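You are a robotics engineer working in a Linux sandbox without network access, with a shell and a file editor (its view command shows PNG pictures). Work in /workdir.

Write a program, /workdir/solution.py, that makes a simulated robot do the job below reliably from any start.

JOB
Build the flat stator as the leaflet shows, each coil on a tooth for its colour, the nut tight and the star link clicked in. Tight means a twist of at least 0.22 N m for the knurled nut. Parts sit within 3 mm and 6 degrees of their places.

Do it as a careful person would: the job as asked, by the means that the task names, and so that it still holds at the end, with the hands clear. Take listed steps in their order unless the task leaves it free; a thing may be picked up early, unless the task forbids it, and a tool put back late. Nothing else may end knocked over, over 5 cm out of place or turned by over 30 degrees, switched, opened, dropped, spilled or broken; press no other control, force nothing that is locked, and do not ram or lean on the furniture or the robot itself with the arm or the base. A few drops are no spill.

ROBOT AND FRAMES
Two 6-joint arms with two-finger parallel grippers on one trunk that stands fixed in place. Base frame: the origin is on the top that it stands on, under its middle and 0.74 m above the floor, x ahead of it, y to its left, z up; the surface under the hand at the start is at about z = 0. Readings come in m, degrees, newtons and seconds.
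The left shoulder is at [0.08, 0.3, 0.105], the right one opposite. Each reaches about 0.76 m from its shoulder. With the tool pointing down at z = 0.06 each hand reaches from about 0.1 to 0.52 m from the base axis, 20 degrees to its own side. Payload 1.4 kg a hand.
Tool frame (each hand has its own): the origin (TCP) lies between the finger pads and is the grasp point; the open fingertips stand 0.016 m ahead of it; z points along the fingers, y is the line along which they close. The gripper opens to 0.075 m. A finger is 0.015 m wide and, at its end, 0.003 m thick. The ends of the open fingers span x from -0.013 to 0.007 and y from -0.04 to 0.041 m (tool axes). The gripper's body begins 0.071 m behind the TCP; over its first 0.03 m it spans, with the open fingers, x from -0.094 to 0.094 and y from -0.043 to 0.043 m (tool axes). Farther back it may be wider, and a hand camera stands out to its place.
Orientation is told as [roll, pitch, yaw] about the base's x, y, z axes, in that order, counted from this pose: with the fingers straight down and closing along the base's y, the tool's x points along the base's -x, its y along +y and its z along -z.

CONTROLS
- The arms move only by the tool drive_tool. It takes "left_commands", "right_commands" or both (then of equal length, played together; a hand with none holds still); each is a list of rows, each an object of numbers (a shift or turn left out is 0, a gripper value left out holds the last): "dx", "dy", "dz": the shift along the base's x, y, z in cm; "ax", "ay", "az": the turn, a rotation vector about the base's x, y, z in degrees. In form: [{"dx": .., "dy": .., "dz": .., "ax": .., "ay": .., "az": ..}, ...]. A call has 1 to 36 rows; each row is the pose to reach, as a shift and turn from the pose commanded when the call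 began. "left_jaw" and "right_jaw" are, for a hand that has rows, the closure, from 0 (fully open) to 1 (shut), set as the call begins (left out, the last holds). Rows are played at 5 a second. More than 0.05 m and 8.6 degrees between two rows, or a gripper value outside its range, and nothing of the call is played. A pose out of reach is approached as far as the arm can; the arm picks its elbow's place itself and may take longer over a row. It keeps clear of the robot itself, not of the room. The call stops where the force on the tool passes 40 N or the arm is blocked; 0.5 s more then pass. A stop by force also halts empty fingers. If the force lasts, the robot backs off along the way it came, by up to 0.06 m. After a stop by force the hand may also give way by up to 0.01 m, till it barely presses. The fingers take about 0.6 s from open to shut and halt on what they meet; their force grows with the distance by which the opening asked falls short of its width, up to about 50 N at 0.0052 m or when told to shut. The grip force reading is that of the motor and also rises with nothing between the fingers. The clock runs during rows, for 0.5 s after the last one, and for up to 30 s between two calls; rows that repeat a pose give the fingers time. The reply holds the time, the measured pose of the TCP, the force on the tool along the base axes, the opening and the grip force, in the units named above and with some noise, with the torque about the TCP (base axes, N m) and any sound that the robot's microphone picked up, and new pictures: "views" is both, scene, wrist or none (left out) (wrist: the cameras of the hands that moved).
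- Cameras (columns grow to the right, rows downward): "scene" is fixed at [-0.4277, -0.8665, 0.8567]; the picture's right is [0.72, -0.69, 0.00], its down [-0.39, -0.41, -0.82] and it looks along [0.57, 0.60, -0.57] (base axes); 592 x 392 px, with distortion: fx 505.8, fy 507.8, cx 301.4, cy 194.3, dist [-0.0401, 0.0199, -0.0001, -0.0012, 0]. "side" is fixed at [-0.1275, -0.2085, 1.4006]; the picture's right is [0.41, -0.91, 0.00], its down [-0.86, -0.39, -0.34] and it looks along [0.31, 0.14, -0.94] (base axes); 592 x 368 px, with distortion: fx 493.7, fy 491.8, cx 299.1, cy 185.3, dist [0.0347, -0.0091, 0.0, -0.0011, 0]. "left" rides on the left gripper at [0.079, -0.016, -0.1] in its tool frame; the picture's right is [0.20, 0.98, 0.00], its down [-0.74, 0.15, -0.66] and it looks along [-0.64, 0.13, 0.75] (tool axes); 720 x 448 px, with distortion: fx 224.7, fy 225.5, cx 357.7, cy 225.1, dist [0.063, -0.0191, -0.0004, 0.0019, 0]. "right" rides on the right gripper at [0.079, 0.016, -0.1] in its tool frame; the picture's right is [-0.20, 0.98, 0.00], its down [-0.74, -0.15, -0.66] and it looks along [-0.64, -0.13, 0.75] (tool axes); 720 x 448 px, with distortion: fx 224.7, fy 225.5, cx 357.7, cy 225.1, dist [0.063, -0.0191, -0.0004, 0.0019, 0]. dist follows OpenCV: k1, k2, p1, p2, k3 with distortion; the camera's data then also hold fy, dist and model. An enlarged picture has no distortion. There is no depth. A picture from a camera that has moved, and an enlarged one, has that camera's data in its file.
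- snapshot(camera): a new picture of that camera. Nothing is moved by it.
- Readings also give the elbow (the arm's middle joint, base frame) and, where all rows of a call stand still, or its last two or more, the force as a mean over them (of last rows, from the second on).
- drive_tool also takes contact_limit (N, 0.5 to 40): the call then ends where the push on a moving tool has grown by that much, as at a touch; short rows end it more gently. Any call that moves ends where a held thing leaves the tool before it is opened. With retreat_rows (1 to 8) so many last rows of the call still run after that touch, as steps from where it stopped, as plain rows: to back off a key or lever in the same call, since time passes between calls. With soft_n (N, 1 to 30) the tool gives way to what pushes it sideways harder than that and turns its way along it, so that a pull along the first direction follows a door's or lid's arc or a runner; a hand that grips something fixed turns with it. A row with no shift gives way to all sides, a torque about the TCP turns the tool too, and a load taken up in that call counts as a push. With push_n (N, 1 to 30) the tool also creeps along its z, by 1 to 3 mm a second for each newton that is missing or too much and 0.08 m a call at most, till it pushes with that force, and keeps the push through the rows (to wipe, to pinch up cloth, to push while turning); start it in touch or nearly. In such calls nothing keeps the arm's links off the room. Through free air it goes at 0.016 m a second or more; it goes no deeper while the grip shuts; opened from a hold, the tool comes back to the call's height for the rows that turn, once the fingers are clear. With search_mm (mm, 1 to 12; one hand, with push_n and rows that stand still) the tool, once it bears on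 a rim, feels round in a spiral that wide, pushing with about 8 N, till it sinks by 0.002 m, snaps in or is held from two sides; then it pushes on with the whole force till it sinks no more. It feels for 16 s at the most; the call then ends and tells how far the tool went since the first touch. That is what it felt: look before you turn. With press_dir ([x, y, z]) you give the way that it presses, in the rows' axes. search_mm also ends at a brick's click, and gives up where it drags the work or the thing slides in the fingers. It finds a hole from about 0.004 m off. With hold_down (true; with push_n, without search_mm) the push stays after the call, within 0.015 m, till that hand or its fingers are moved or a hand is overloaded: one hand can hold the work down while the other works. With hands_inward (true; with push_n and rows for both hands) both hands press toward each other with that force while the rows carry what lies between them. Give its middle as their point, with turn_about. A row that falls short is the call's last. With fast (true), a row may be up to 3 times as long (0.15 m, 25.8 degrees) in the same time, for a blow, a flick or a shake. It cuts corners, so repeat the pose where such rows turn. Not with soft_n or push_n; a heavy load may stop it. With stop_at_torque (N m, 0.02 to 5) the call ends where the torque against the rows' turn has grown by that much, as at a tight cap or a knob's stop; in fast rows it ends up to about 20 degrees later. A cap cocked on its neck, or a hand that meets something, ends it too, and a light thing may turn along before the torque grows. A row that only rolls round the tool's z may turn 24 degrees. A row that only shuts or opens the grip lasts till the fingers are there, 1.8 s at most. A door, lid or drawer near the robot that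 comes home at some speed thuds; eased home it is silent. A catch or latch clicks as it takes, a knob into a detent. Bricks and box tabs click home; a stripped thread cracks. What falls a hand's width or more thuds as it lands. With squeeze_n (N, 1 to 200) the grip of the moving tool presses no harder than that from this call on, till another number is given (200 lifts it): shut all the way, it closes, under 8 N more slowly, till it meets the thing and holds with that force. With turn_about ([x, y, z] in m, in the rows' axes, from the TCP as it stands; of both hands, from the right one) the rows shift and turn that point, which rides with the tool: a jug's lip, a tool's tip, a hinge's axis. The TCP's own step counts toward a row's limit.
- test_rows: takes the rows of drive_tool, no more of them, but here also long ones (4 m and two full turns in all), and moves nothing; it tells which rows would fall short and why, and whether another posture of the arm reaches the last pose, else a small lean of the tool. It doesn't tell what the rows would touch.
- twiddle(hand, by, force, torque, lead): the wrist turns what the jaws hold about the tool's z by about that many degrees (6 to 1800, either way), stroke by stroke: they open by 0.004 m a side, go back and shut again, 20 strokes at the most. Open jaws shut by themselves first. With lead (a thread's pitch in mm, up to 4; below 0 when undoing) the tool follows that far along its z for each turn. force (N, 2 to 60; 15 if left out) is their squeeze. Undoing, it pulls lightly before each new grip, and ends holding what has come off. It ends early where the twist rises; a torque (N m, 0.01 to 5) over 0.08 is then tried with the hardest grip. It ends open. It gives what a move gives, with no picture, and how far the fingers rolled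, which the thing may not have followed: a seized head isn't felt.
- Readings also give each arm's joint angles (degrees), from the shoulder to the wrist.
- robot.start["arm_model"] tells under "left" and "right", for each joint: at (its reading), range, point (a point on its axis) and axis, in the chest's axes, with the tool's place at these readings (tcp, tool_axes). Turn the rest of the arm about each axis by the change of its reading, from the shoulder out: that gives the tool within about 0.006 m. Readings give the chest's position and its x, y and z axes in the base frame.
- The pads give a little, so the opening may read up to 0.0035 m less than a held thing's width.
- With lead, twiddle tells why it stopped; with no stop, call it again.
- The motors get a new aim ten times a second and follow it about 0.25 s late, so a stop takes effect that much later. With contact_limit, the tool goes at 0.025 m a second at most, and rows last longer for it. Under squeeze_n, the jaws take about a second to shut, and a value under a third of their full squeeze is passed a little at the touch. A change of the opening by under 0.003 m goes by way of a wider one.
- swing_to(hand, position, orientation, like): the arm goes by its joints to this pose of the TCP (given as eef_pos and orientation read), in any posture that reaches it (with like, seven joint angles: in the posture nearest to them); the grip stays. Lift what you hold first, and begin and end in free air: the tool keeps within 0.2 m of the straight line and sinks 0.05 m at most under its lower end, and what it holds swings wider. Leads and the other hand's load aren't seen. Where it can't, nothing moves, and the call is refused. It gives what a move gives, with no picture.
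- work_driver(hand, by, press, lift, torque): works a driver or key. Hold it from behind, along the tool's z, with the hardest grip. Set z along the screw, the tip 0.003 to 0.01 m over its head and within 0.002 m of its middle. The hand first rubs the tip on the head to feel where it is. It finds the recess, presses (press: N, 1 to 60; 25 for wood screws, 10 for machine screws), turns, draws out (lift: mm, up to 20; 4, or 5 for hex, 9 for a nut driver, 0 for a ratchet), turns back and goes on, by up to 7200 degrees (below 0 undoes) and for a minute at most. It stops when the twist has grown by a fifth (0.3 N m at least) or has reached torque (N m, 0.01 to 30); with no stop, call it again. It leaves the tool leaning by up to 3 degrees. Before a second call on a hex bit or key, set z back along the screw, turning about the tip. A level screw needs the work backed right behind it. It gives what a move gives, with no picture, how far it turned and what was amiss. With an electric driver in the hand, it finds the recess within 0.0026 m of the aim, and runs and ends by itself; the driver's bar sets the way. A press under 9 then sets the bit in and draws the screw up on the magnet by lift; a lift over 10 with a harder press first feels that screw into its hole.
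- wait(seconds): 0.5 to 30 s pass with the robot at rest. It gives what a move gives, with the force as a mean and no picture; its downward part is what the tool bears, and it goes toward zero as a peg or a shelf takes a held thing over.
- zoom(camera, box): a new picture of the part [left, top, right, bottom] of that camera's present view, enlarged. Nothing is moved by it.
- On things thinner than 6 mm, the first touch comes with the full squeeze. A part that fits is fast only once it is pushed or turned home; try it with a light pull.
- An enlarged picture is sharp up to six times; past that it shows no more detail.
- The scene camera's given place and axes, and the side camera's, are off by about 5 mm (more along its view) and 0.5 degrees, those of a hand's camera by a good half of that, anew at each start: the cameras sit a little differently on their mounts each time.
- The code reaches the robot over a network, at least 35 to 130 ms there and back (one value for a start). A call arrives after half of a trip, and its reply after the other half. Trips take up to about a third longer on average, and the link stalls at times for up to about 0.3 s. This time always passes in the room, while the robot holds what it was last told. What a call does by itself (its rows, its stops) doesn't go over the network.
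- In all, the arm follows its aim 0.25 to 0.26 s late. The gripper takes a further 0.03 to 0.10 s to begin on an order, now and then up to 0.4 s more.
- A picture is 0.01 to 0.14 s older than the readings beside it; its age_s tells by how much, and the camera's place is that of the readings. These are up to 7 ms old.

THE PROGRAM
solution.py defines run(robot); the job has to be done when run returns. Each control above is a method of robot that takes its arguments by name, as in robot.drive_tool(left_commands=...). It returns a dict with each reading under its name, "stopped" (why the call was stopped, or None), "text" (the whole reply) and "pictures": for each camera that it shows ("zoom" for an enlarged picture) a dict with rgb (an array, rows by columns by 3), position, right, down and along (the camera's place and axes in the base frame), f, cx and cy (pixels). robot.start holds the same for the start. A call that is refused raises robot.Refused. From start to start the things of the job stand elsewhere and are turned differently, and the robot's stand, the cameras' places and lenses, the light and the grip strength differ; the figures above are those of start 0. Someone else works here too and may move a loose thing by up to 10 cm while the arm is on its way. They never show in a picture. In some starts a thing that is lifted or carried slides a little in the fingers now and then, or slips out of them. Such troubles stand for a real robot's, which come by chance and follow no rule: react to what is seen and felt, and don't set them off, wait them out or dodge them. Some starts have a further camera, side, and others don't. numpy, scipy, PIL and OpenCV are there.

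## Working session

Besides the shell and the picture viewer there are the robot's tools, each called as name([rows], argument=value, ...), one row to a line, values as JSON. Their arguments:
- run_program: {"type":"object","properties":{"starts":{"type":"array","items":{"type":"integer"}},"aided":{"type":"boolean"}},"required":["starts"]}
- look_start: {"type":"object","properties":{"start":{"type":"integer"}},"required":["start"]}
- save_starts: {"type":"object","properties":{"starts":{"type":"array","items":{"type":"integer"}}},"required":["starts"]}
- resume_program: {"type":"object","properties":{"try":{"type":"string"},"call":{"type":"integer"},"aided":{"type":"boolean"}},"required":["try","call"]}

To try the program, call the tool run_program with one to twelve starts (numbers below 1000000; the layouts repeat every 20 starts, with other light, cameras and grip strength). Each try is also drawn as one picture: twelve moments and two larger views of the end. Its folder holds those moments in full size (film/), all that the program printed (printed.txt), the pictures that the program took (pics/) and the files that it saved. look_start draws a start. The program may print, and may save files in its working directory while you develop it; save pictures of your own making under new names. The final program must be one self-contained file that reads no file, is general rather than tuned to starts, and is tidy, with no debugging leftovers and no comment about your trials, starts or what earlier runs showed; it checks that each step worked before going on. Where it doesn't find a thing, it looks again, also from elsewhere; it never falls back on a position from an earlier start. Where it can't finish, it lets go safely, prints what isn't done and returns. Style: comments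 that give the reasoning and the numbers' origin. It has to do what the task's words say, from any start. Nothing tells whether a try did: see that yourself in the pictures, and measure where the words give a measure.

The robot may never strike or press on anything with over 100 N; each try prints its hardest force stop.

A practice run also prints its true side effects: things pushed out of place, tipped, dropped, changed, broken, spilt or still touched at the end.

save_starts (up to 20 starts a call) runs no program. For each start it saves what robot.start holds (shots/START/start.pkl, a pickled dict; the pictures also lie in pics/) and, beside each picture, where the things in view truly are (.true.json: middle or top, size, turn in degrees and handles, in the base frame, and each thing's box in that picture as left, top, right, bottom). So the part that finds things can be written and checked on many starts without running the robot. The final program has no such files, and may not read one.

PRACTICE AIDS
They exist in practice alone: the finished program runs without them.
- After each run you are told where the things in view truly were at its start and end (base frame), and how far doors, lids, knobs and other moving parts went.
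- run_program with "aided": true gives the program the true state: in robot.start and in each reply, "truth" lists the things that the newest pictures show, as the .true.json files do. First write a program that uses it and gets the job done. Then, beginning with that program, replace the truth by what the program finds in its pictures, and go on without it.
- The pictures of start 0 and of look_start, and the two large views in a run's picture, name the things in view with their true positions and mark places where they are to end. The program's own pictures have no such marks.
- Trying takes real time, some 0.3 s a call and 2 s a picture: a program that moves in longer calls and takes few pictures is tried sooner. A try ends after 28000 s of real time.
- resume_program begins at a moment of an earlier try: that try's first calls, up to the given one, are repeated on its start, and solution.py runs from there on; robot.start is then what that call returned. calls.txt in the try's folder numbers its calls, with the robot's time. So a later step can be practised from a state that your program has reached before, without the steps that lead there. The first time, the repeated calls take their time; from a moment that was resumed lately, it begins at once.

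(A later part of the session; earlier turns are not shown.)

```bash
cd /workdir && cat src/g_plan.py
```

```text
# ------------------------------------------------------- parts and planning

LIFT = 0.034        # clears every loose thing: the gloves, the highest, stand 26 mm
JAW_PLAY = 0.012    # the jaws open this much wider than the part when they go down round it
PAD = np.array([-3.0, 0, 12.0]) * MM        # middle of the part of the finger that grips, in the tool's frame


def grips_for(base, width, pitches, leans=(0,), twists=(0,), cost=0, within=30):
    """Ways to hold a part. The fingers come down on the frame `base` and close along its y, on this width (mm).

    A pitch turns the hand about its closing line, so the pads stay flat on the
    part. A lean or twist turns that line; the part then squares itself in the
    fingers, which only does for fetching it from an awkward place.
    The grips are for a part that stands `within` so many degrees of upright.
    """
    def tool(*angles):
        rot = Rotation.from_euler("yxz", angles, degrees=True).as_matrix() @ TOOL_DOWN
        tips = finger_points(width * MM, FINGER[:2])
        higher_tip = max(((tips * [1, s, 1]) @ rot[2]).min() for s in (1, -1))
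        return base @ pose([*-(rot @ PAD)[:2], -higher_tip], rot)

    return [SimpleNamespace(tool=tool(pitch, lean, twist), held=inv(tool(pitch, 0, 0)), width=width * MM,
                            pitch=pitch, square=not (lean or twist or cost), within=within * DEG,
                            cost=cost + (pitch / 20) ** 2 + abs(lean) / 2 + abs(twist) / 4)
            for pitch, lean, twist in itertools.product(pitches, leans, twists)]


def spare_grips(middle, widths):
    """Grips from all sides, for a part that has fallen or is hemmed in. Widths along x, y and z; 0 where it slopes."""
    turns = [(turn, widths[abs(turn[:, 1]).argmax()]) for turn in Rotation.create_group("O").as_matrix()]
    bases = [(pose(UP * middle * MM, turn) @ flat(0, 0, -0.002), width) for turn, width in turns if width]
    return [grip for base, width in bases
            for grip in grips_for(base, width, range(-45, 46, 15), (0, -10, 10), (0, -12, 12), 8, 180)]


class Kind:
    """A kind of part. `tiers` are the (outline, top) of the prisms that enclose it, the widest first."""

    def __init__(self, name, shape, tints, tiers, grips, spares, seat_pitches):
        self.name, self.shape, self.tints, self.grips, self.spares = name, shape, tints, grips, spares
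        self.seat_grips = [grip for grip in grips if grip.pitch in seat_pitches and grip.square]
        outline, self.height = tiers[0][0], tiers[-1][1] * MM
        self.round, self.radius = len(outline) > 4, np.linalg.norm(outline, axis=1).max() * MM
        self.corners = np.vstack([at_height(tier, z) for tier, top in tiers for z in (0, top)]) * MM
        self.bulk = [block(tier, 0, top, 1) for tier, top in tiers]
        foot = at_height(shrunk(outline, 2), 2)
        self.balls = np.vstack([beads(a, b, 2, math.ceil(norm(b - a) / 12) + 1)[1:]
                                for a, b in zip(foot, np.roll(foot, 1, axis=0))]) * MM


def make_kinds():
    kinds, pitches, leans = {}, (0, -10, 10, -20, 20, -30, 30, -38), (0, -10, 10)

    def all_round(tips, width):
        return [grip for yaw in range(0, 360, 20)
                for grip in grips_for(flat(0, 0, tips * MM, yaw * DEG), width, (0, -15, 15, -30))]

    # A coil's only parallel sides are its two ends, so the fingers close along its x.
    # Where there is no room for that, they pinch one of its walls.
    length, wall = COIL.outer - COIL.inner, COIL.outer - COIL.hole_outer
    grips = [grip for yaw in (90, -90) for grip in grips_for(flat(0, 0, 0.011, yaw * DEG), length, pitches, leans)]
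    spares = spare_grips(COIL.height / 2, (length, 0, COIL.height))
    for (x, y, yaw), about in itertools.product(((14.2, 0, 90), (-2.1, 13.5, 20), (-2.1, -13.5, -20)), (0, 180)):
        base = flat(x * MM, y * MM, 0.0125, (yaw + about) * DEG)
        grips += grips_for(base, wall, (-15, -30), leans, cost=8)
        spares += grips_for(base, wall, range(-37, 39, 15), range(-30, 31, 10), (0, -12, 12), 10)
    tiers = [(trapezium(COIL.inner, COIL.outer, COIL.half_inner, COIL.half_outer), COIL.height)]
    for colour, tints in (("red", ["red"]), ("yellow", ["yellow", "nut"]), ("blue", ["blue"])):
        kinds[colour] = Kind(colour + " coil", coil_shape(colour), tints, tiers, grips, spares, (0, -10, -20))
    tiers = [(circle(DISC.radius, 16), DISC.thickness), (circle(DISC.hub, 8), DISC.height)]
    kinds["disc"] = Kind("clamp disc", disc_shape(), ["disc"], tiers, all_round(5, 2 * DISC.hub),
                              spare_grips(7, (2 * DISC.hub, 2 * DISC.hub, 0)), (0, -15))
    kinds["nut"] = Kind("knurled nut", nut_shape(), ["yellow", "nut"], [(circle(NUT.radius, 12), NUT.height)],
                             all_round(3, 2 * NUT.radius), spare_grips(8.5, (2 * NUT.radius, 2 * NUT.radius, 0)), (0,))
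    widths = (2 * LINK.half_x, 2 * LINK.half_y, 0)
    grips = [grip for quarter in range(4)
             for grip in grips_for(flat(0, 0, 0.011, quarter * 90 * DEG), widths[1 - quarter % 2], pitches, leans)]
    tiers = [(trapezium(-LINK.half_x, LINK.half_x, LINK.half_y, LINK.half_y), LINK.height)]
    kinds["link"] = Kind("star link", link_shape(), ["link"], tiers, grips, spare_grips(14, widths), (0,))
    return kinds


def hovering(frame, grip):
    """The open hand over a part, on a line that runs along the faces that it is to grip."""
    normal = frame[:3, :3] @ grip.held[1, :3]
    return pose(LIFT * (UP - normal * normal[2])) @ frame @ grip.tool


def resting(kind, held):
    """How a part stands when it is let go: as nearly upright as it gets with the hand leaning by 48 degrees."""
    fingers = held[2, :3]
    axis = np.cross(UP, fingers) + 1e-6 * held[1, :3]
    rot = rot_of(axis / norm(axis) * max(0, math.pi - tilt_of(held) - 48 * DEG))
    return pose(-UP * (kind.corners @ rot[2]).min(), rot)


KINDS = make_kinds()
ORDER = ["red"] * 3 + ["yellow"] * 3 + ["blue"] * 3 + ["disc", "nut", "link"]       # the leaflet's steps
LEAFLET = SimpleNamespace(half=210, top=265, top_back=150, foot_back=193)       # an A3 sheet, 30 degrees from upright
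BENCH = trapezium(-413, 387, 600, 600)      # from the stud; walls stand at its far and its left edge
FLOOR = np.array([[0, 0, 1.0, 0]])
MAST = lump(np.vstack([at_height(circle(36, 8), 80), at_height(circle(36, 8, (-120, 0)), 700)]) * MM)
FOOT_BULK = [block(circle(40, 12), 0, 100, 3), block(trapezium(-36, 36, 100, 100), 0, 47)]      # an arm's base and plate
ROBOT_BULK = [block(circle(52, 12), 0, 100, 8), MAST] + [
    planes for foot in ARM_FOOT.values() for planes in placed(FOOT_BULK, flat(*foot[:2]))]
CORE_BULK = [block(trapezium(CORE.plate_near, CORE.plate_far, CORE.plate_half, CORE.plate_half), 0, 7, 1),
             block(circle(79, 16), 0, CORE.rim_top, 1), *(block(tooth_outline(tooth), 0, 37, 1) for tooth in range(9)),
             block(trapezium(-55, 62, 77, 73), 0, CORE.rim_top),        # the four posts that hold the core
             block(trapezium(-105, -75, 30, 30), 0, CORE.socket_top, 1), block(circle(7, 8), 0, CORE.stud_top, 1)]
WALLS = [np.array([[-1.0, 0, 0, (BENCH[2, 0] - 15) * MM]]), np.array([[0, -1.0, 0, (BENCH[2, 1] - 15) * MM]])]


def leaflet_bulk(half_mm, margin):
    side = [(0, 0), (LEAFLET.top_back, LEAFLET.top), (LEAFLET.foot_back, 0)]
    return lump(np.array([[x, y, z] for x, z in side for y in (-half_mm, half_mm)]) * MM) - [0, 0, 0, margin]


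class Part:
    def __init__(self, kind, frame):
        self.kind, self.pose = kind, frame
        self.seat = None        # its place on the core, once it is built in
        self.tried, self.barred = [], []        # moves that ended in a setback, and those that the robot won't make


class Bench:
    """What is known of the bench, and the choice of arm, grip and way."""

    def __init__(self, arms):
        self.arms, self.parts = arms, []
        self.missing, self.fallen = [], []      # parts yet to be searched for, and the kinds that may lie anyhow
        self.core, self.leaflet = None, None

    def other(self, arm):
        return self.arms[1 - self.arms.index(arm)]

    def lose(self, part):
        self.parts.remove(part)
        self.missing.append(part)
        self.fallen.append(part.kind)

    def build_in(self, part, seat):
        """Note a part as built in. The others go with the core, whose place is known better and better."""
        part.seat = seat
        for built in self.parts:
            if built.seat:
                built.pose = self.core @ built.seat.pose

    def lacking(self):
        """The kinds of which fewer are known than the stator needs."""
        return [kind for name, kind in KINDS.items() if sum(part.kind is kind for part in self.parts) < ORDER.count(name)]

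    def on_core(self, point):
        x, y, _ = carry(inv(self.core), point) / MM
        return CORE.plate_near < x < CORE.plate_far and abs(y) < CORE.plate_half

    def lumps(self, without=None):
        lumps = list(ROBOT_BULK)
        if self.core is not None:
            lumps += placed(CORE_BULK + WALLS, self.core)
        if self.leaflet is not None:
            lumps += placed([leaflet_bulk(LEAFLET.half, 0.008)], self.leaflet)
        elif self.core is not None:     # until it is found, as near behind the core's plate as it could stand
            lumps += placed([leaflet_bulk(320, 0.0)], self.core @ flat(CORE.plate_far * MM + 0.01, 0))
        for part in self.parts:
            if part is not without and all(arm.load is not part for arm in self.arms):
                lumps += placed(part.kind.bulk, part.pose)
        return lumps

    def space(self, arm, without=None, floor=-0.002, parked=False):
        other = self.other(arm)
        joints = self.parking(other) if parked else other.joints
        return Space(arm.side, self.lumps(without) + [FLOOR - [0, 0, 0, floor]],
                     np.vstack(arm_balls(other.side, joints, other.balls())))

    def parking(self, arm):
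        """Drawn in and swung outward, as far as the wall lets it."""
        space = Space(arm.side, self.lumps(), np.array([[0, 0, 9.0, 0.01]]))
        for swing in (50, 35, 20, 5):
            joints = HUB + [math.copysign(swing * DEG, ARM_FOOT[arm.side][1]), 0, 0, 0, 0, 0]
            balls = np.vstack(arm_balls(arm.side, joints, arm.balls())[:2])
            if (space.distances(balls[:, :3]) - balls[:, 3]).min() > 0.04:
                break
        return joints

    def route(self, arm, joints):
        """A way through free air. It keeps above anything loose, which someone may have moved."""
        return self.space(arm, floor=0.026).route(arm.joints, joints, arm.balls())

    def go(self, arm, joints):
        stops = self.route(arm, joints)
        if stops is None:
            raise Setback(f"no clear way for the {arm.side} arm")
        arm.travel(stops)

    def park(self, arm):
        joints = self.parking(arm)
        if abs(joints - arm.joints).max() > 5 * DEG:
            self.go(arm, joints)

    def reach(self, arm, tool):
        joints = arm.posture(tool)
        if joints is None:
            raise Setback(f"the {arm.side} arm does not reach that far")
        self.park(self.other(arm))
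        self.go(arm, joints)

    @staticmethod
    def strain(arm, space, tool, width, lifts=(0, LIFT)):
        """How awkward it is to have the hand at these heights over a pose; infinite if it can't be done."""
        way = [inverse(arm.side, raised(tool, lift)) for lift in lifts] if tool[2, 2] < -0.5 else [None]
        room = min(arm.room(joints) for joints in way)
        if room < 3 * DEG:
            return math.inf
        clear = min(space.clearance(joints, hand_balls(arm.side, round((width + JAW_PLAY) / MM))) for joints in way)
        return math.inf if clear < 0 else 2 * max(0, 1 - room / (12 * DEG)) + 4 * max(0, 1 - clear / 0.006)

    def free_spots(self, part, arms):
        """Places to set a part down between two grips, the handiest for these arms first."""
        spots = np.array([[x, y, 0.003] for x in np.arange(0.08, 0.5, 0.02) for y in np.arange(-0.4, 0.4, 0.02)])
        free = self.space(arms[0], part, floor=-1).distances(spots) - part.kind.radius
        ways = cdist(spots, [part.pose[:3, 3], self.core[:3, 3]]).sum(axis=1)
        spans = cdist(spots[:, :2], [ARM_FOOT[arm.side][:2] for arm in arms])
        costs = np.maximum(0, abs(spans - 0.32) - 0.08).sum(axis=1) + 0.1 * ways - 2 * np.minimum(free, 0.03)
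        chosen = []
        for i in np.argsort(costs):
            if len(chosen) < 6 and free[i] > 0.008 and all(norm(spots[i] - spot) > 0.05 for spot in chosen):
                chosen.append(spots[i])
        return chosen

    def resting_place(self, arm):
        """Where to put the held part down, however it lies in the fingers."""
        space, rest = self.space(arm, parked=True), resting(arm.load.kind, arm.held)
        spots = [flat(spot[0], spot[1], 0, yaw * DEG) @ rest
                 for spot in self.free_spots(arm.load, [arm]) for yaw in range(0, 360, 30)]
        self.park(self.other(arm))
        for spot in sorted(spots, key=lambda spot: self.strain(arm, space, spot @ inv(arm.held), arm.width))[:10]:
            above = arm.posture(raised(spot, LIFT) @ inv(arm.held))
            if above is not None and self.route(arm, above):
                return spot
        raise Setback("there is no room on the bench")

    def plan(self, part, seats, seating_arms):
        """The next move for a part: straight to one of its seats, or to a free spot for a better grip."""
        return (self.plan_with(part.kind.grips, part, seats, seating_arms)
                or self.plan_with(part.kind.spares, part, seats, seating_arms))

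    def plan_with(self, grips, part, seats, seating_arms):
        grips = [grip for grip in grips if tilt_of(part.pose) <= grip.within]
        spaces = {arm: self.space(arm, part, parked=True) for arm in self.arms}

        def taking(arm, grip, frame):
            return grip.cost + self.strain(arm, spaces[arm], frame @ grip.tool, grip.width)

        def seating(arm, grip, seat):
            # The hand's balls are too coarse for the last 15 mm, where the fingers dip in between the parts.
            tool = self.core @ seat.pose @ grip.tool
            return grip.cost + self.strain(arm, spaces[arm], tool, grip.width, (0.015, seat.entry + 0.012))

        def set_down(pick, frame):
            spot = frame @ resting(part.kind, pick.grip.held)
            strain = self.strain(pick.arm, spaces[pick.arm], spot @ inv(pick.grip.held), pick.grip.width)
            return pick._replace(cost=pick.cost + strain + REGRIP_COST, spot=spot)

        def mistrust(arm, grip):
            tried, barred = (sum(move.arm is arm and move.grip is grip for move in moves)
                             for moves in (part.tried, part.barred))
            return math.inf if barred else 2 * tried ** 2 + (tilt_of(resting(part.kind, grip.held)) / (7 * DEG)) ** 2

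        def possible(moves):
            return sorted((move for move in moves if move.cost < math.inf), key=lambda move: move.cost)

        picks = possible(Move(taking(arm, grip, part.pose), arm, grip, None, None) for arm in self.arms for grip in grips)
        picks = possible(pick._replace(cost=pick.cost + mistrust(pick.arm, pick.grip)) for pick in picks)
        puts = possible(Move(seating(arm, grip, seat), arm, grip, seat, None)
                        for arm in seating_arms for grip in part.kind.seat_grips for seat in seats)
        moves = possible(put._replace(cost=pick.cost + put.cost) for pick in picks for put in puts
                         if pick.arm is put.arm and pick.grip is put.grip)[:1]
        for first, second in itertools.product(self.arms, seating_arms):
            firsts = [pick for pick in picks if pick.arm is first][:8]
            seconds = list({id(put.grip): put for put in puts[::-1] if put.arm is second}.values())
            if not firsts or not seconds:
                continue
            least = firsts[0].cost + min(put.cost for put in seconds) + REGRIP_COST
            for spot, yaw in itertools.product(self.free_spots(part, (first, second)), range(0, 360, 30)):
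                if moves and moves[0].cost <= least + 0.5:
                    break
                frame = flat(spot[0], spot[1], 0, yaw * DEG)
                for down in possible(set_down(pick, frame) for pick in firsts)[:1]:
                    rest = min(put.cost + taking(second, put.grip, frame) for put in seconds)
                    moves = possible(moves + [down._replace(cost=down.cost + rest)])[:1]
        return moves[0] if moves else None


Move = collections.namedtuple("Move", "cost arm grip seat spot")
REGRIP_COST = 6     # as much as pitching the hand by 35 degrees at both ends of a move
```

```bash
cd /workdir && cat src/h_eyes.py src/i_survey.py
```

```text
# ----------------------------------------------------------------- looking
# Only the hands' cameras are used: they err together with the hands, so what
# they measure close by is right for the hand, wherever its joints think it is.

HAND_GREY = np.array([48.0, 48.0, 44.0])        # pictures are balanced so that the gripper's body has this colour
TINTS = {       # log(red / green) and log(blue / green), which shade leaves alone
    "bench": (-0.17, -0.22), "grey": (0.0, -0.09), "red": (0.98, -0.18), "yellow": (0.18, -1.16),
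    "blue": (-0.47, 0.56), "link": (-0.53, -0.54), "disc": (0.13, -0.45), "nut": (0.27, -0.95),
    "copper": (0.55, -0.6)}
SCATTER = np.array([0.7, 0.7, 0.9, 0.5, 0.5, 0.15])     # of new beginnings of a fit, as shares of the doubt


def tint_numbers(rgb):
    logs = np.log(cv2.GaussianBlur(rgb, (0, 0), 0.8) + 2)
    tints = (logs[..., [0, 2]] - logs[..., 1:2]).reshape(-1, 2)
    return cdist(tints, list(TINTS.values())).argmin(axis=1).reshape(rgb.shape[:2])


def tinted(numbers, names):
    return np.isin(numbers, [list(TINTS).index(name) for name in names])


def seen_at(eye, points, height):
    """Where the lines of sight through some points are at this height."""
    return eye + (points - eye) * (height - eye[2]) / (points[..., 2:] - eye[2])


def level(frame):
    """What is nearly upright stands upright."""
    return flat(*frame[:3, 3], yaw_of(frame)) if tilt_of(frame) < 8 * DEG else frame


def all_turns(kind):
    """The ways a part may lie, 20 degrees apart. A coil is the same both ways up; the disc has no hold on its back."""
    for tilt in range(0, 181 if kind in (KINDS["nut"], KINDS["link"]) else 91, 18):
        for way in np.linspace(0, 360, max(1, round(18 * math.sin(tilt * DEG))), endpoint=False):
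            for spin in [0] if kind.round else range(0, 360, 20):
                yield rot_z(way * DEG) @ rot_of([0, tilt * DEG, 0]) @ rot_z(spin * DEG)


class Eyes:
    MAP_CELL, MAP_HEIGHT = 0.002, 0.012
    MAP = np.stack(np.meshgrid(np.arange(-0.1, 0.8, MAP_CELL), np.arange(-0.8, 0.8, MAP_CELL), 0.0), axis=-1)[:, :, 0]

    def __init__(self, robot, bench):
        self.robot, self.bench = robot, bench
        self.lenses = {arm: robot.start["pictures"][arm.side] for arm in bench.arms}
        self.gains = {arm: HAND_GREY / np.median(lens["rgb"][370:440, 320:400].reshape(-1, 3), axis=0)
                      for arm, lens in self.lenses.items()}
        self.core_shape = core_shape()
        self.mounts = {arm: (arm.mount, spread(3, 3, 0.25, 0.25)) for arm in bench.arms}
        self.sightings, self.last_core = [], {}
        self.bare = np.zeros(self.MAP.shape[:2], bool)      # where the bench itself has been seen

    def zoom(self, arm, points, margin):
        """An enlarged picture of some points, with this much room (m) round them."""
        lens, points = self.lenses[arm], carry(inv(arm.camera), points)
        depth = np.maximum(points[:, 2:], 0.03)
        size = np.array(lens["rgb"].shape[1::-1])
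        pixels = np.clip([lens["cx"], lens["cy"]] + lens["f"] * points[:, :2] / depth, 0, size)
        extent = np.ptp(pixels, axis=0) + 2 * margin * lens["f"] / depth.mean()
        half = size / 2 * np.clip((extent / size).max(), 1 / 6, 0.7)
        middle = np.clip((pixels.min(axis=0) + pixels.max(axis=0)) / 2, half, size - half)
        reply = self.robot.zoom(camera=arm.side, box=[int(v) for v in (*(middle - half), *(middle + half))])
        return Picture(reply["pictures"]["zoom"], self.gains[arm])

    def blockers(self, arm, sought):
        """What may hide a part (or, given None, the core), in the camera's frame."""
        lumps = placed(hand_lumps(round(arm.width / MM)), arm.tool)
        core = self.last_core.get(arm, self.bench.core)
        if sought is not None:
            lumps += placed(self.core_shape.lumps, core)
        for part in self.bench.parts:
            if part is not sought and (part is arm.load or part.seat):
                lumps += placed(part.kind.shape.lumps, arm.tool @ arm.held if part is arm.load else core @ part.seat.pose)
        return placed(lumps, inv(arm.camera))

    def match(self, arm, picture, shape, guesses, doubt, blockers):
        """The best fit of a shape, from guesses at its pose in the base frame. A poor one is begun anew nearby."""
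        frames = [inv(arm.camera) @ guess for guess in guesses]
        scale = picture.f / max(frames[0][2, 3], 0.03)
        reach, dice = 2 * doubt[0] * scale, np.random.default_rng(0)
        if len(frames) > 1:
            frames = sorted(frames, key=lambda frame: -slide_shape(picture, shape, frame, reach, blockers)[1])[:3]
        fits = []
        for attempt in range(7):
            guess = frames[attempt % len(frames)]
            start = guess if attempt < len(frames) else nudged(guess, dice.normal(size=6) * doubt * SCATTER)
            if doubt[0] > 1.5 * MM:
                start, _ = slide_shape(picture, shape, start, reach, blockers)
            fits.append(fit_shape(picture, shape, start, doubt, np.clip(min(reach, 3 * MM * scale), 4, 30), blockers, guess))
            if fits[-1].share > 0.82:
                break
        fit = max(fits, key=lambda fit: fit.share)
        trace_fit(shape, fit, blockers)
        fit.seen, fit.pose = fit.pose, arm.camera @ fit.pose
        return fit

    def see_fingers(self, arm):
        """Measure how the camera sits on its mount: the fingertips' place in the tool's frame is known."""
        shape = fingertip_shape(arm.width)
        picture = self.zoom(arm, carry(arm.tool, shape.rows[:, :3]), 0.015)
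        given = inv(camera_mount(arm.side))
        slid, _ = slide_shape(picture, shape, given, 45)
        fit = fit_shape(picture, shape, pose(slid[:3, 3], given[:3, :3]), spread(3, 3, 0.15, 0.15), 20, (), given)
        trace_fit(shape, fit, ())
        if fit.share > 0.75:
            arm.mount = inv(fit.pose)
            self.mounts[arm] = arm.mount, spread(0.7, 0.7, 0.25, 0.25)
        return fit.share > 0.75

    def see_core(self, arm, doubt=spread(3, 3, 0.5, 0.5), guess=None):
        """The core's pose as this arm now sees it, or None. Sightings from new postures are kept."""
        guess = self.bench.core if guess is None else guess
        outline = np.vstack([at_height(circle(CORE.rim_out, 12), CORE.rim_top), [CORE.block_near, 0, CORE.socket_top]])
        picture = self.zoom(arm, carry(guess, outline * MM), 2 * doubt[0])
        turns = (0,) if doubt[5] < 2 * DEG else (-5, 0, 5)
        fit = self.match(arm, picture, self.core_shape, [guess @ flat(0, 0, 0, turn * DEG) for turn in turns],
                         doubt, self.blockers(arm, None))
        if fit.share < 0.6 or fit.found < 50:
            return None
        if all(abs(seen.angles - arm.angles).max() > 12 * DEG for seen in self.sightings if seen.side == arm.side):
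            # The joints' free play blurs each sighting by about 0.7 mm and 0.15 degrees.
            blur = np.linalg.inv(fit.firmness + np.eye(6)) + np.diag(spread(0.7, 0.7, 0.15, 0.15) ** 2)
            self.sightings.append(SimpleNamespace(side=arm.side, angles=arm.angles, seen=fit.seen,
                                                  fine=arm.reading @ inv(forward(arm.side, arm.angles)),
                                                  weights=np.linalg.inv(np.linalg.cholesky(blur))))
        self.last_core[arm] = fit.pose
        return fit.pose

    def calibrate(self):
        """The joint offsets, camera mounts and place of the core that explain all sightings of it best."""
        arms = self.bench.arms
        doubts = np.concatenate([np.append(np.full(6, 1.5 * DEG), self.mounts[arm][1]) for arm in arms]
                                + [[0.05, 0.05, 0.3 * DEG]])
        start = self.bench.core[:2, 3].copy()

        def unpack(units):
            values = units * doubts
            own = {arm.side: (row[:6], nudged(self.mounts[arm][0], row[6:]))
                   for arm, row in zip(arms, values[:24].reshape(2, 12))}
            return own, flat(*(start + values[24:26]), 0, values[26])

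        def misfits(units):
            own, core = unpack(units)
            out = [units]
            for s in self.sightings:
                offsets, mount = own[s.side]
                out.append(s.weights @ own_gap(core, s.fine @ forward(s.side, s.angles + offsets) @ mount @ s.seen))
            return np.concatenate(out)

        best = least_squares(misfits, np.zeros(len(doubts)), max_nfev=6)
        best = least_squares(misfits, best.x, loss="soft_l1", f_scale=3, max_nfev=4)
        own, self.bench.core = unpack(best.x)
        for arm in arms:
            arm.offsets, arm.mount = own[arm.side]
        trace("cal", len(self.sightings), np.std(best.fun), self.bench.core[:2, 3] / MM, [a.offsets / DEG for a in arms])

    def see_part(self, arm, part, guess, doubt):
        """A part's pose near a guess, or None."""
        picture = self.zoom(arm, carry(guess, part.kind.corners), 0.004 + 2 * doubt[0])
        fit = self.match(arm, picture, part.kind.shape, [guess], doubt, self.blockers(arm, part))
        return fit.pose if fit.share > 0.6 and fit.found > 25 else None

    def identify(self, arm, kind, middle, fallen):
        """The part of this kind that lies at about this point, or None. Unless it has fallen, it stands upright."""
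        part = Part(kind, flat(*middle[:2]))
        picture, blockers = self.zoom(arm, [middle], kind.radius + 0.02), self.blockers(arm, part)
        if fallen:
            fit = self.match_fallen(arm, picture, kind, middle, blockers)
        else:
            guesses = [part.pose @ flat(0, 0, 0, yaw * DEG) for yaw in ([0] if kind.round else range(0, 360, 12))]
            fit = self.match(arm, picture, kind.shape, guesses, spread(8, 3, 1, 30), blockers)
        eye, frame = arm.camera[:3, 3], level(fit.pose)
        lowest = carry(frame, kind.corners)[:, 2].min()
        if fit.share < 0.75 or fit.found < 60 or not -0.015 < lowest < (0.065 if fallen else 0.015):
            return None
        # Its distance is what the picture tells worst, so it is slid along the line of sight on to the bench.
        sight = frame[:3, 3] - eye
        part.pose = frame if self.bench.on_core(frame[:3, 3]) else pose(-sight * lowest / sight[2]) @ frame
        return part

    @staticmethod
    def match_fallen(arm, picture, kind, middle, blockers):
        """Try all turns roughly, and the best of them finely. The fit that explains most edges wins."""
        frames = [inv(arm.camera) @ pose(middle, rot) @ flat(0, 0, -kind.height / 2) for rot in all_turns(kind)]
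        reach = 0.014 * picture.f / frames[0][2, 3]
        rough = sorted((slide_shape(picture, kind.shape, frame, reach, blockers, 7) for frame in frames),
                       key=lambda slid: -slid[1])
        fits = [fit_shape(picture, kind.shape, frame, spread(15, 15, 20, 20), reach / 4, blockers) for frame, _ in rough[:60]]
        fit = max(fits, key=lambda fit: fit.found * fit.share ** 3)
        trace_fit(kind.shape, fit, blockers)
        fit.pose = arm.camera @ fit.pose
        return fit

    def map_tints(self, arm, heights):
        """One wide picture laid on level planes at these heights, as tint numbers; -1 where it shows nothing."""
        picture = Picture(self.robot.snapshot(camera=arm.side)["pictures"][arm.side], self.gains[arm])
        numbers, maps = np.int16(tint_numbers(picture.rgb)), []
        for mirror in ([1, 1, 1], [1, -1, 1]):
            finger = picture.pixels(carry(inv(arm.mount), finger_points(arm.width, FINGER) * mirror))
            cv2.fillConvexPoly(numbers, cv2.convexHull(np.int32(finger)), -1)
        for height in heights:
            points = carry(inv(arm.camera), self.MAP + UP * height)
            pixels = picture.pixels(points)
            steep = arm.camera[2, 3] - height > 0.35 * np.linalg.norm(points, axis=2)
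            columns, rows = np.clip(pixels.round(), 0, picture.size - 1).astype(int).transpose(2, 0, 1)
            maps.append(np.where(picture.shows(pixels) & steep, numbers[rows, columns], -1))
        return maps

    def spot_core(self, arm):
        """Find the core by its tan rim round a grey inside, and make sure of it in an enlarged picture."""
        numbers, = self.map_tints(arm, [CORE.rim_top * MM])
        radii = np.hypot(*np.mgrid[-50:51, -50:51]) * self.MAP_CELL / MM
        rim, inside = np.float32(abs(radii - CORE.rim_in - 3) < 5), np.float32(radii < CORE.rim_in - 8)
        scores = (cv2.filter2D(np.float32(tinted(numbers, ["disc", "nut"])), -1, rim / rim.sum() - inside / inside.sum())
                  * cv2.filter2D(np.float32(tinted(numbers, ["grey", "bench"])), -1, inside / inside.sum()))
        for _ in range(3):
            place = self.MAP[np.unravel_index(scores.argmax(), scores.shape)]
            core = self.see_core(arm, spread(12, 20, 4, 4), flat(*place)) if scores.max() > 0.1 else None
            if core is not None:
                return flat(*core[:2, 3])
            scores[np.linalg.norm(self.MAP - place, axis=2) < 0.04] = 0
        return None

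    def spot_leaflet(self):
        """Its foot is the one oblong of its size behind the core where no bench shows. Needs bench on three sides."""
        # Only large patches count as bench; there is some green in the leaflet's pictures, too.
        _, patches = cv2.connectedComponents(cv2.medianBlur(np.uint8(self.bare), 5))
        bare, cell = np.float32((patches > 0) & (np.bincount(patches.ravel())[patches] > 2000)), self.MAP_CELL / MM
        pivot = (self.bench.core[:2, 3] + [0.25, 0] - self.MAP[0, 0, :2]) / self.MAP_CELL
        along, across = np.meshgrid(np.arange(-60, 61) * cell + LEAFLET.foot_back / 2, np.arange(-115, 116) * cell)
        near = (along > 0) & (along < 50)
        masks = [near & (abs(across) < LEAFLET.half), (along < 0) & (abs(across) < LEAFLET.half),
                 near & (across > LEAFLET.half), near & (across < -LEAFLET.half)]
        best, found = 0.0, None
        for yaw in np.arange(-15, 15.5, 1.0):
            turn = cv2.getRotationMatrix2D(tuple(pivot), yaw, 1.0)
            turn[:, 2] += 200 - pivot
            patch = cv2.warpAffine(bare, turn, (400, 400))
            inside, *sides = (cv2.filter2D(patch, -1, np.float32(mask / mask.sum()))[115:286, 140:261] for mask in masks)
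            scores = np.where(np.min(sides, axis=0) > 0.3, sum(sides) - 10 * inside, 0)
            if scores.max() > best:
                row, column = np.unravel_index(scores.argmax(), scores.shape)
                best, found = scores.max(), flat(*(self.bench.core[:2, 3] + [0.25, 0]), 0, yaw * DEG) @ flat(
                    ((column - 60) * cell - LEAFLET.foot_back / 2) * MM, (row - 85) * cell * MM)
        return found

    def patches(self, arm, numbers, kind):
        """The middles of the map's patches that have the colour and size of a kind of part, and are not built in."""
        mask, eye = np.uint8(tinted(numbers, kind.tints)), arm.camera[:3, 3]
        for part in self.bench.parts:
            if part.seat and part.kind.tints == kind.tints:
                corners = seen_at(eye, carry(part.pose, part.kind.corners * [1.2, 1.2, 1]), self.MAP_HEIGHT)
                cv2.fillConvexPoly(mask, cv2.convexHull(np.int32((corners - self.MAP[0, 0])[:, :2] / self.MAP_CELL)), 0)
        mask = cv2.morphologyEx(mask, cv2.MORPH_CLOSE, np.ones((5, 5), np.uint8))
        _, _, stats, middles = cv2.connectedComponentsWithStats(mask)
        return [self.MAP[0, 0] + [*(middle * self.MAP_CELL), self.MAP_HEIGHT]
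                for area, middle in zip(stats[1:, cv2.CC_STAT_AREA], middles[1:])
                if 0.4 < area * (self.MAP_CELL / kind.radius) ** 2 < 7]

    def spot_parts(self, arm):
        """Look at each unexplained patch in the colour of a lacking part, and keep the parts that prove real."""
        bench, eye = self.bench, arm.camera[:3, 3]
        floor, numbers = self.map_tints(arm, [0.0, self.MAP_HEIGHT])
        self.bare |= tinted(floor, ["bench"])
        leaflet = self.spot_leaflet()
        bench.leaflet = bench.leaflet if leaflet is None else leaflet
        prints = placed([leaflet_bulk(LEAFLET.half, 0.0)], inv(arm.camera) @ (
            bench.core @ flat(0.17, 0) if bench.leaflet is None else bench.leaflet))

        def known(kind, place):
            slack = kind.radius + 0.03 * norm(place - eye)
            return any(norm(part.pose[:2, 3] - place[:2]) < slack
                       for part in bench.parts if part.kind.tints == kind.tints and not part.seat)

        for kind in bench.lacking():
            fallen = kind in bench.fallen
            for place in self.patches(arm, numbers, kind):
                on_bench = carry(inv(bench.core), place)[:2] / MM
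                if ((on_bench < BENCH[0]).any() or (on_bench > BENCH[2]).any() or known(kind, place)
                        or hidden(carry(inv(arm.camera), [place]), prints)[0]):
                    continue
                high = seen_at(eye, place, CORE.tooth_wall * MM)
                if norm(high[:2] - bench.core[:2, 3]) > CORE.rim_out * MM:
                    part = self.identify(arm, kind, place, fallen)
                else:
                    part = self.identify(arm, kind, high, fallen) if fallen else None
                if part and not known(kind, part.pose[:3, 3]) and not any(
                        norm(gap(part.pose, other.pose)[:3]) < 0.012 for other in bench.parts):
                    trace("found", kind.name, part.pose[:3, 3] / MM, tilt_of(part.pose) / DEG)
                    bench.parts.append(part)


# --------------------------------------------------------------- surveying

FAR_VIEW = np.radians([0, -12, 4, -12, 0, 0])       # the camera, 0.3 m up, sees from 0.22 m off the arm's foot outward
NEAR_VIEW = np.radians([0, -17, 25, -8, 0, 0])      # here it sees down to the foot itself
STATIONS = [        # rounds of (posture, swing toward the middle of the bench in degrees)
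    [(FAR_VIEW, 50), (FAR_VIEW, 20), (FAR_VIEW, -15), (NEAR_VIEW, -15), (NEAR_VIEW, 55)],
    [(NEAR_VIEW, -50), (NEAR_VIEW, 20), (NEAR_VIEW, 100), (FAR_VIEW, 65), (FAR_VIEW, 3), (FAR_VIEW, -40)]]


class Survey:
    """Moves the hands' cameras about to find things."""

    def __init__(self, bench, eyes):
        self.bench, self.eyes = bench, eyes

    def stations(self, arm, stations):
        """Take the arm to each of these stations that it can reach."""
        for posture, swing in stations:
            joints = posture + [swing * DEG * -np.sign(ARM_FOOT[arm.side][1]), 0, 0, 0, 0, 0]
            if self.bench.space(arm).clearance(joints, arm.balls()) > 0.012:
                with contextlib.suppress(Setback):
                    self.bench.go(arm, joints)
                    yield

    def viewpoint(self, arm, point, turn, distance, leans=(0, 15, 30, 45)):
        """A clear pose with the point in the open part of the picture; `turn` is about the last joint's angle."""
        outward = point - ARM_FOOT[arm.side]
        sight = arm.mount[:3, 3] * [1, 0, 1] + distance * np.array([-math.sin(15 * DEG), 0, math.cos(15 * DEG)])
        space = self.bench.space(arm, floor=0.026, parked=True)
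        for lean in leans:
            rot = (rot_z(math.atan2(outward[1], outward[0])) @ rot_of([0, -lean * DEG, 0])
                   @ rot_z(-turn * DEG) @ TOOL_DOWN)
            tool = pose(point - rot @ sight, rot)
            joints = arm.posture(tool, 4 * DEG)
            if joints is not None and space.clearance(joints, arm.balls()) > 0.012:
                return tool
        return None

    def viewpoints(self, arm, point, turns, distance):
        """Take the arm to views of a point from several sides."""
        for turn in turns:
            tool = self.viewpoint(arm, point, turn, distance)
            if tool is not None:
                with contextlib.suppress(Setback):
                    self.bench.reach(arm, tool)
                    yield

    def find_core(self):
        """The core is the yardstick: flat on the bench and square to it, it shows each arm its joints' offsets."""
        bench, eyes = self.bench, self.eyes
        unsure = [arm for arm in bench.arms if not eyes.see_fingers(arm)]
        for arm in bench.arms:
            # Till the core tells where the walls are, the arms only swing inward.
            for _ in self.stations(arm, [(FAR_VIEW, 42), (FAR_VIEW, 22), (FAR_VIEW, 58), (NEAR_VIEW, 25), (NEAR_VIEW, 60)]):
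                if arm in unsure and eyes.see_fingers(arm):
                    unsure.remove(arm)
                core = eyes.spot_core(arm)
                if core is not None:
                    bench.core = core
                    eyes.calibrate()
                    break
            bench.go(arm, HUB)
        if bench.core is None:
            raise Setback("the core is nowhere to be seen")
        for arm in bench.arms:
            for _ in self.viewpoints(arm, bench.core[:3, 3] + UP * 0.025, (-90, -45, 0, 45, 90), 0.2):
                if eyes.see_core(arm, spread(8, 10, 2.5, 2.5)) is not None:
                    eyes.calibrate()

    def sweep(self, done):
        """Look over the bench with both arms, round by round, till done() holds."""
        for stations in STATIONS:
            for arm in self.bench.arms[::-1]:
                self.bench.park(self.bench.other(arm))
                for _ in self.stations(arm, stations):
                    self.eyes.spot_parts(arm)
            if done():
                return True
        return False

    def search(self, part):
        """Look round a lost part's last place from several sides, the nearer arm first."""
        point = part.pose[:3, 3] * [1, 1, 0]
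        for arm in sorted(self.bench.arms, key=lambda arm: norm(point - ARM_FOOT[arm.side])):
            for _ in self.viewpoints(arm, point, (0, -70, 70), 0.26):
                self.eyes.spot_parts(arm)
                if part.kind not in self.bench.lacking():
                    return
```

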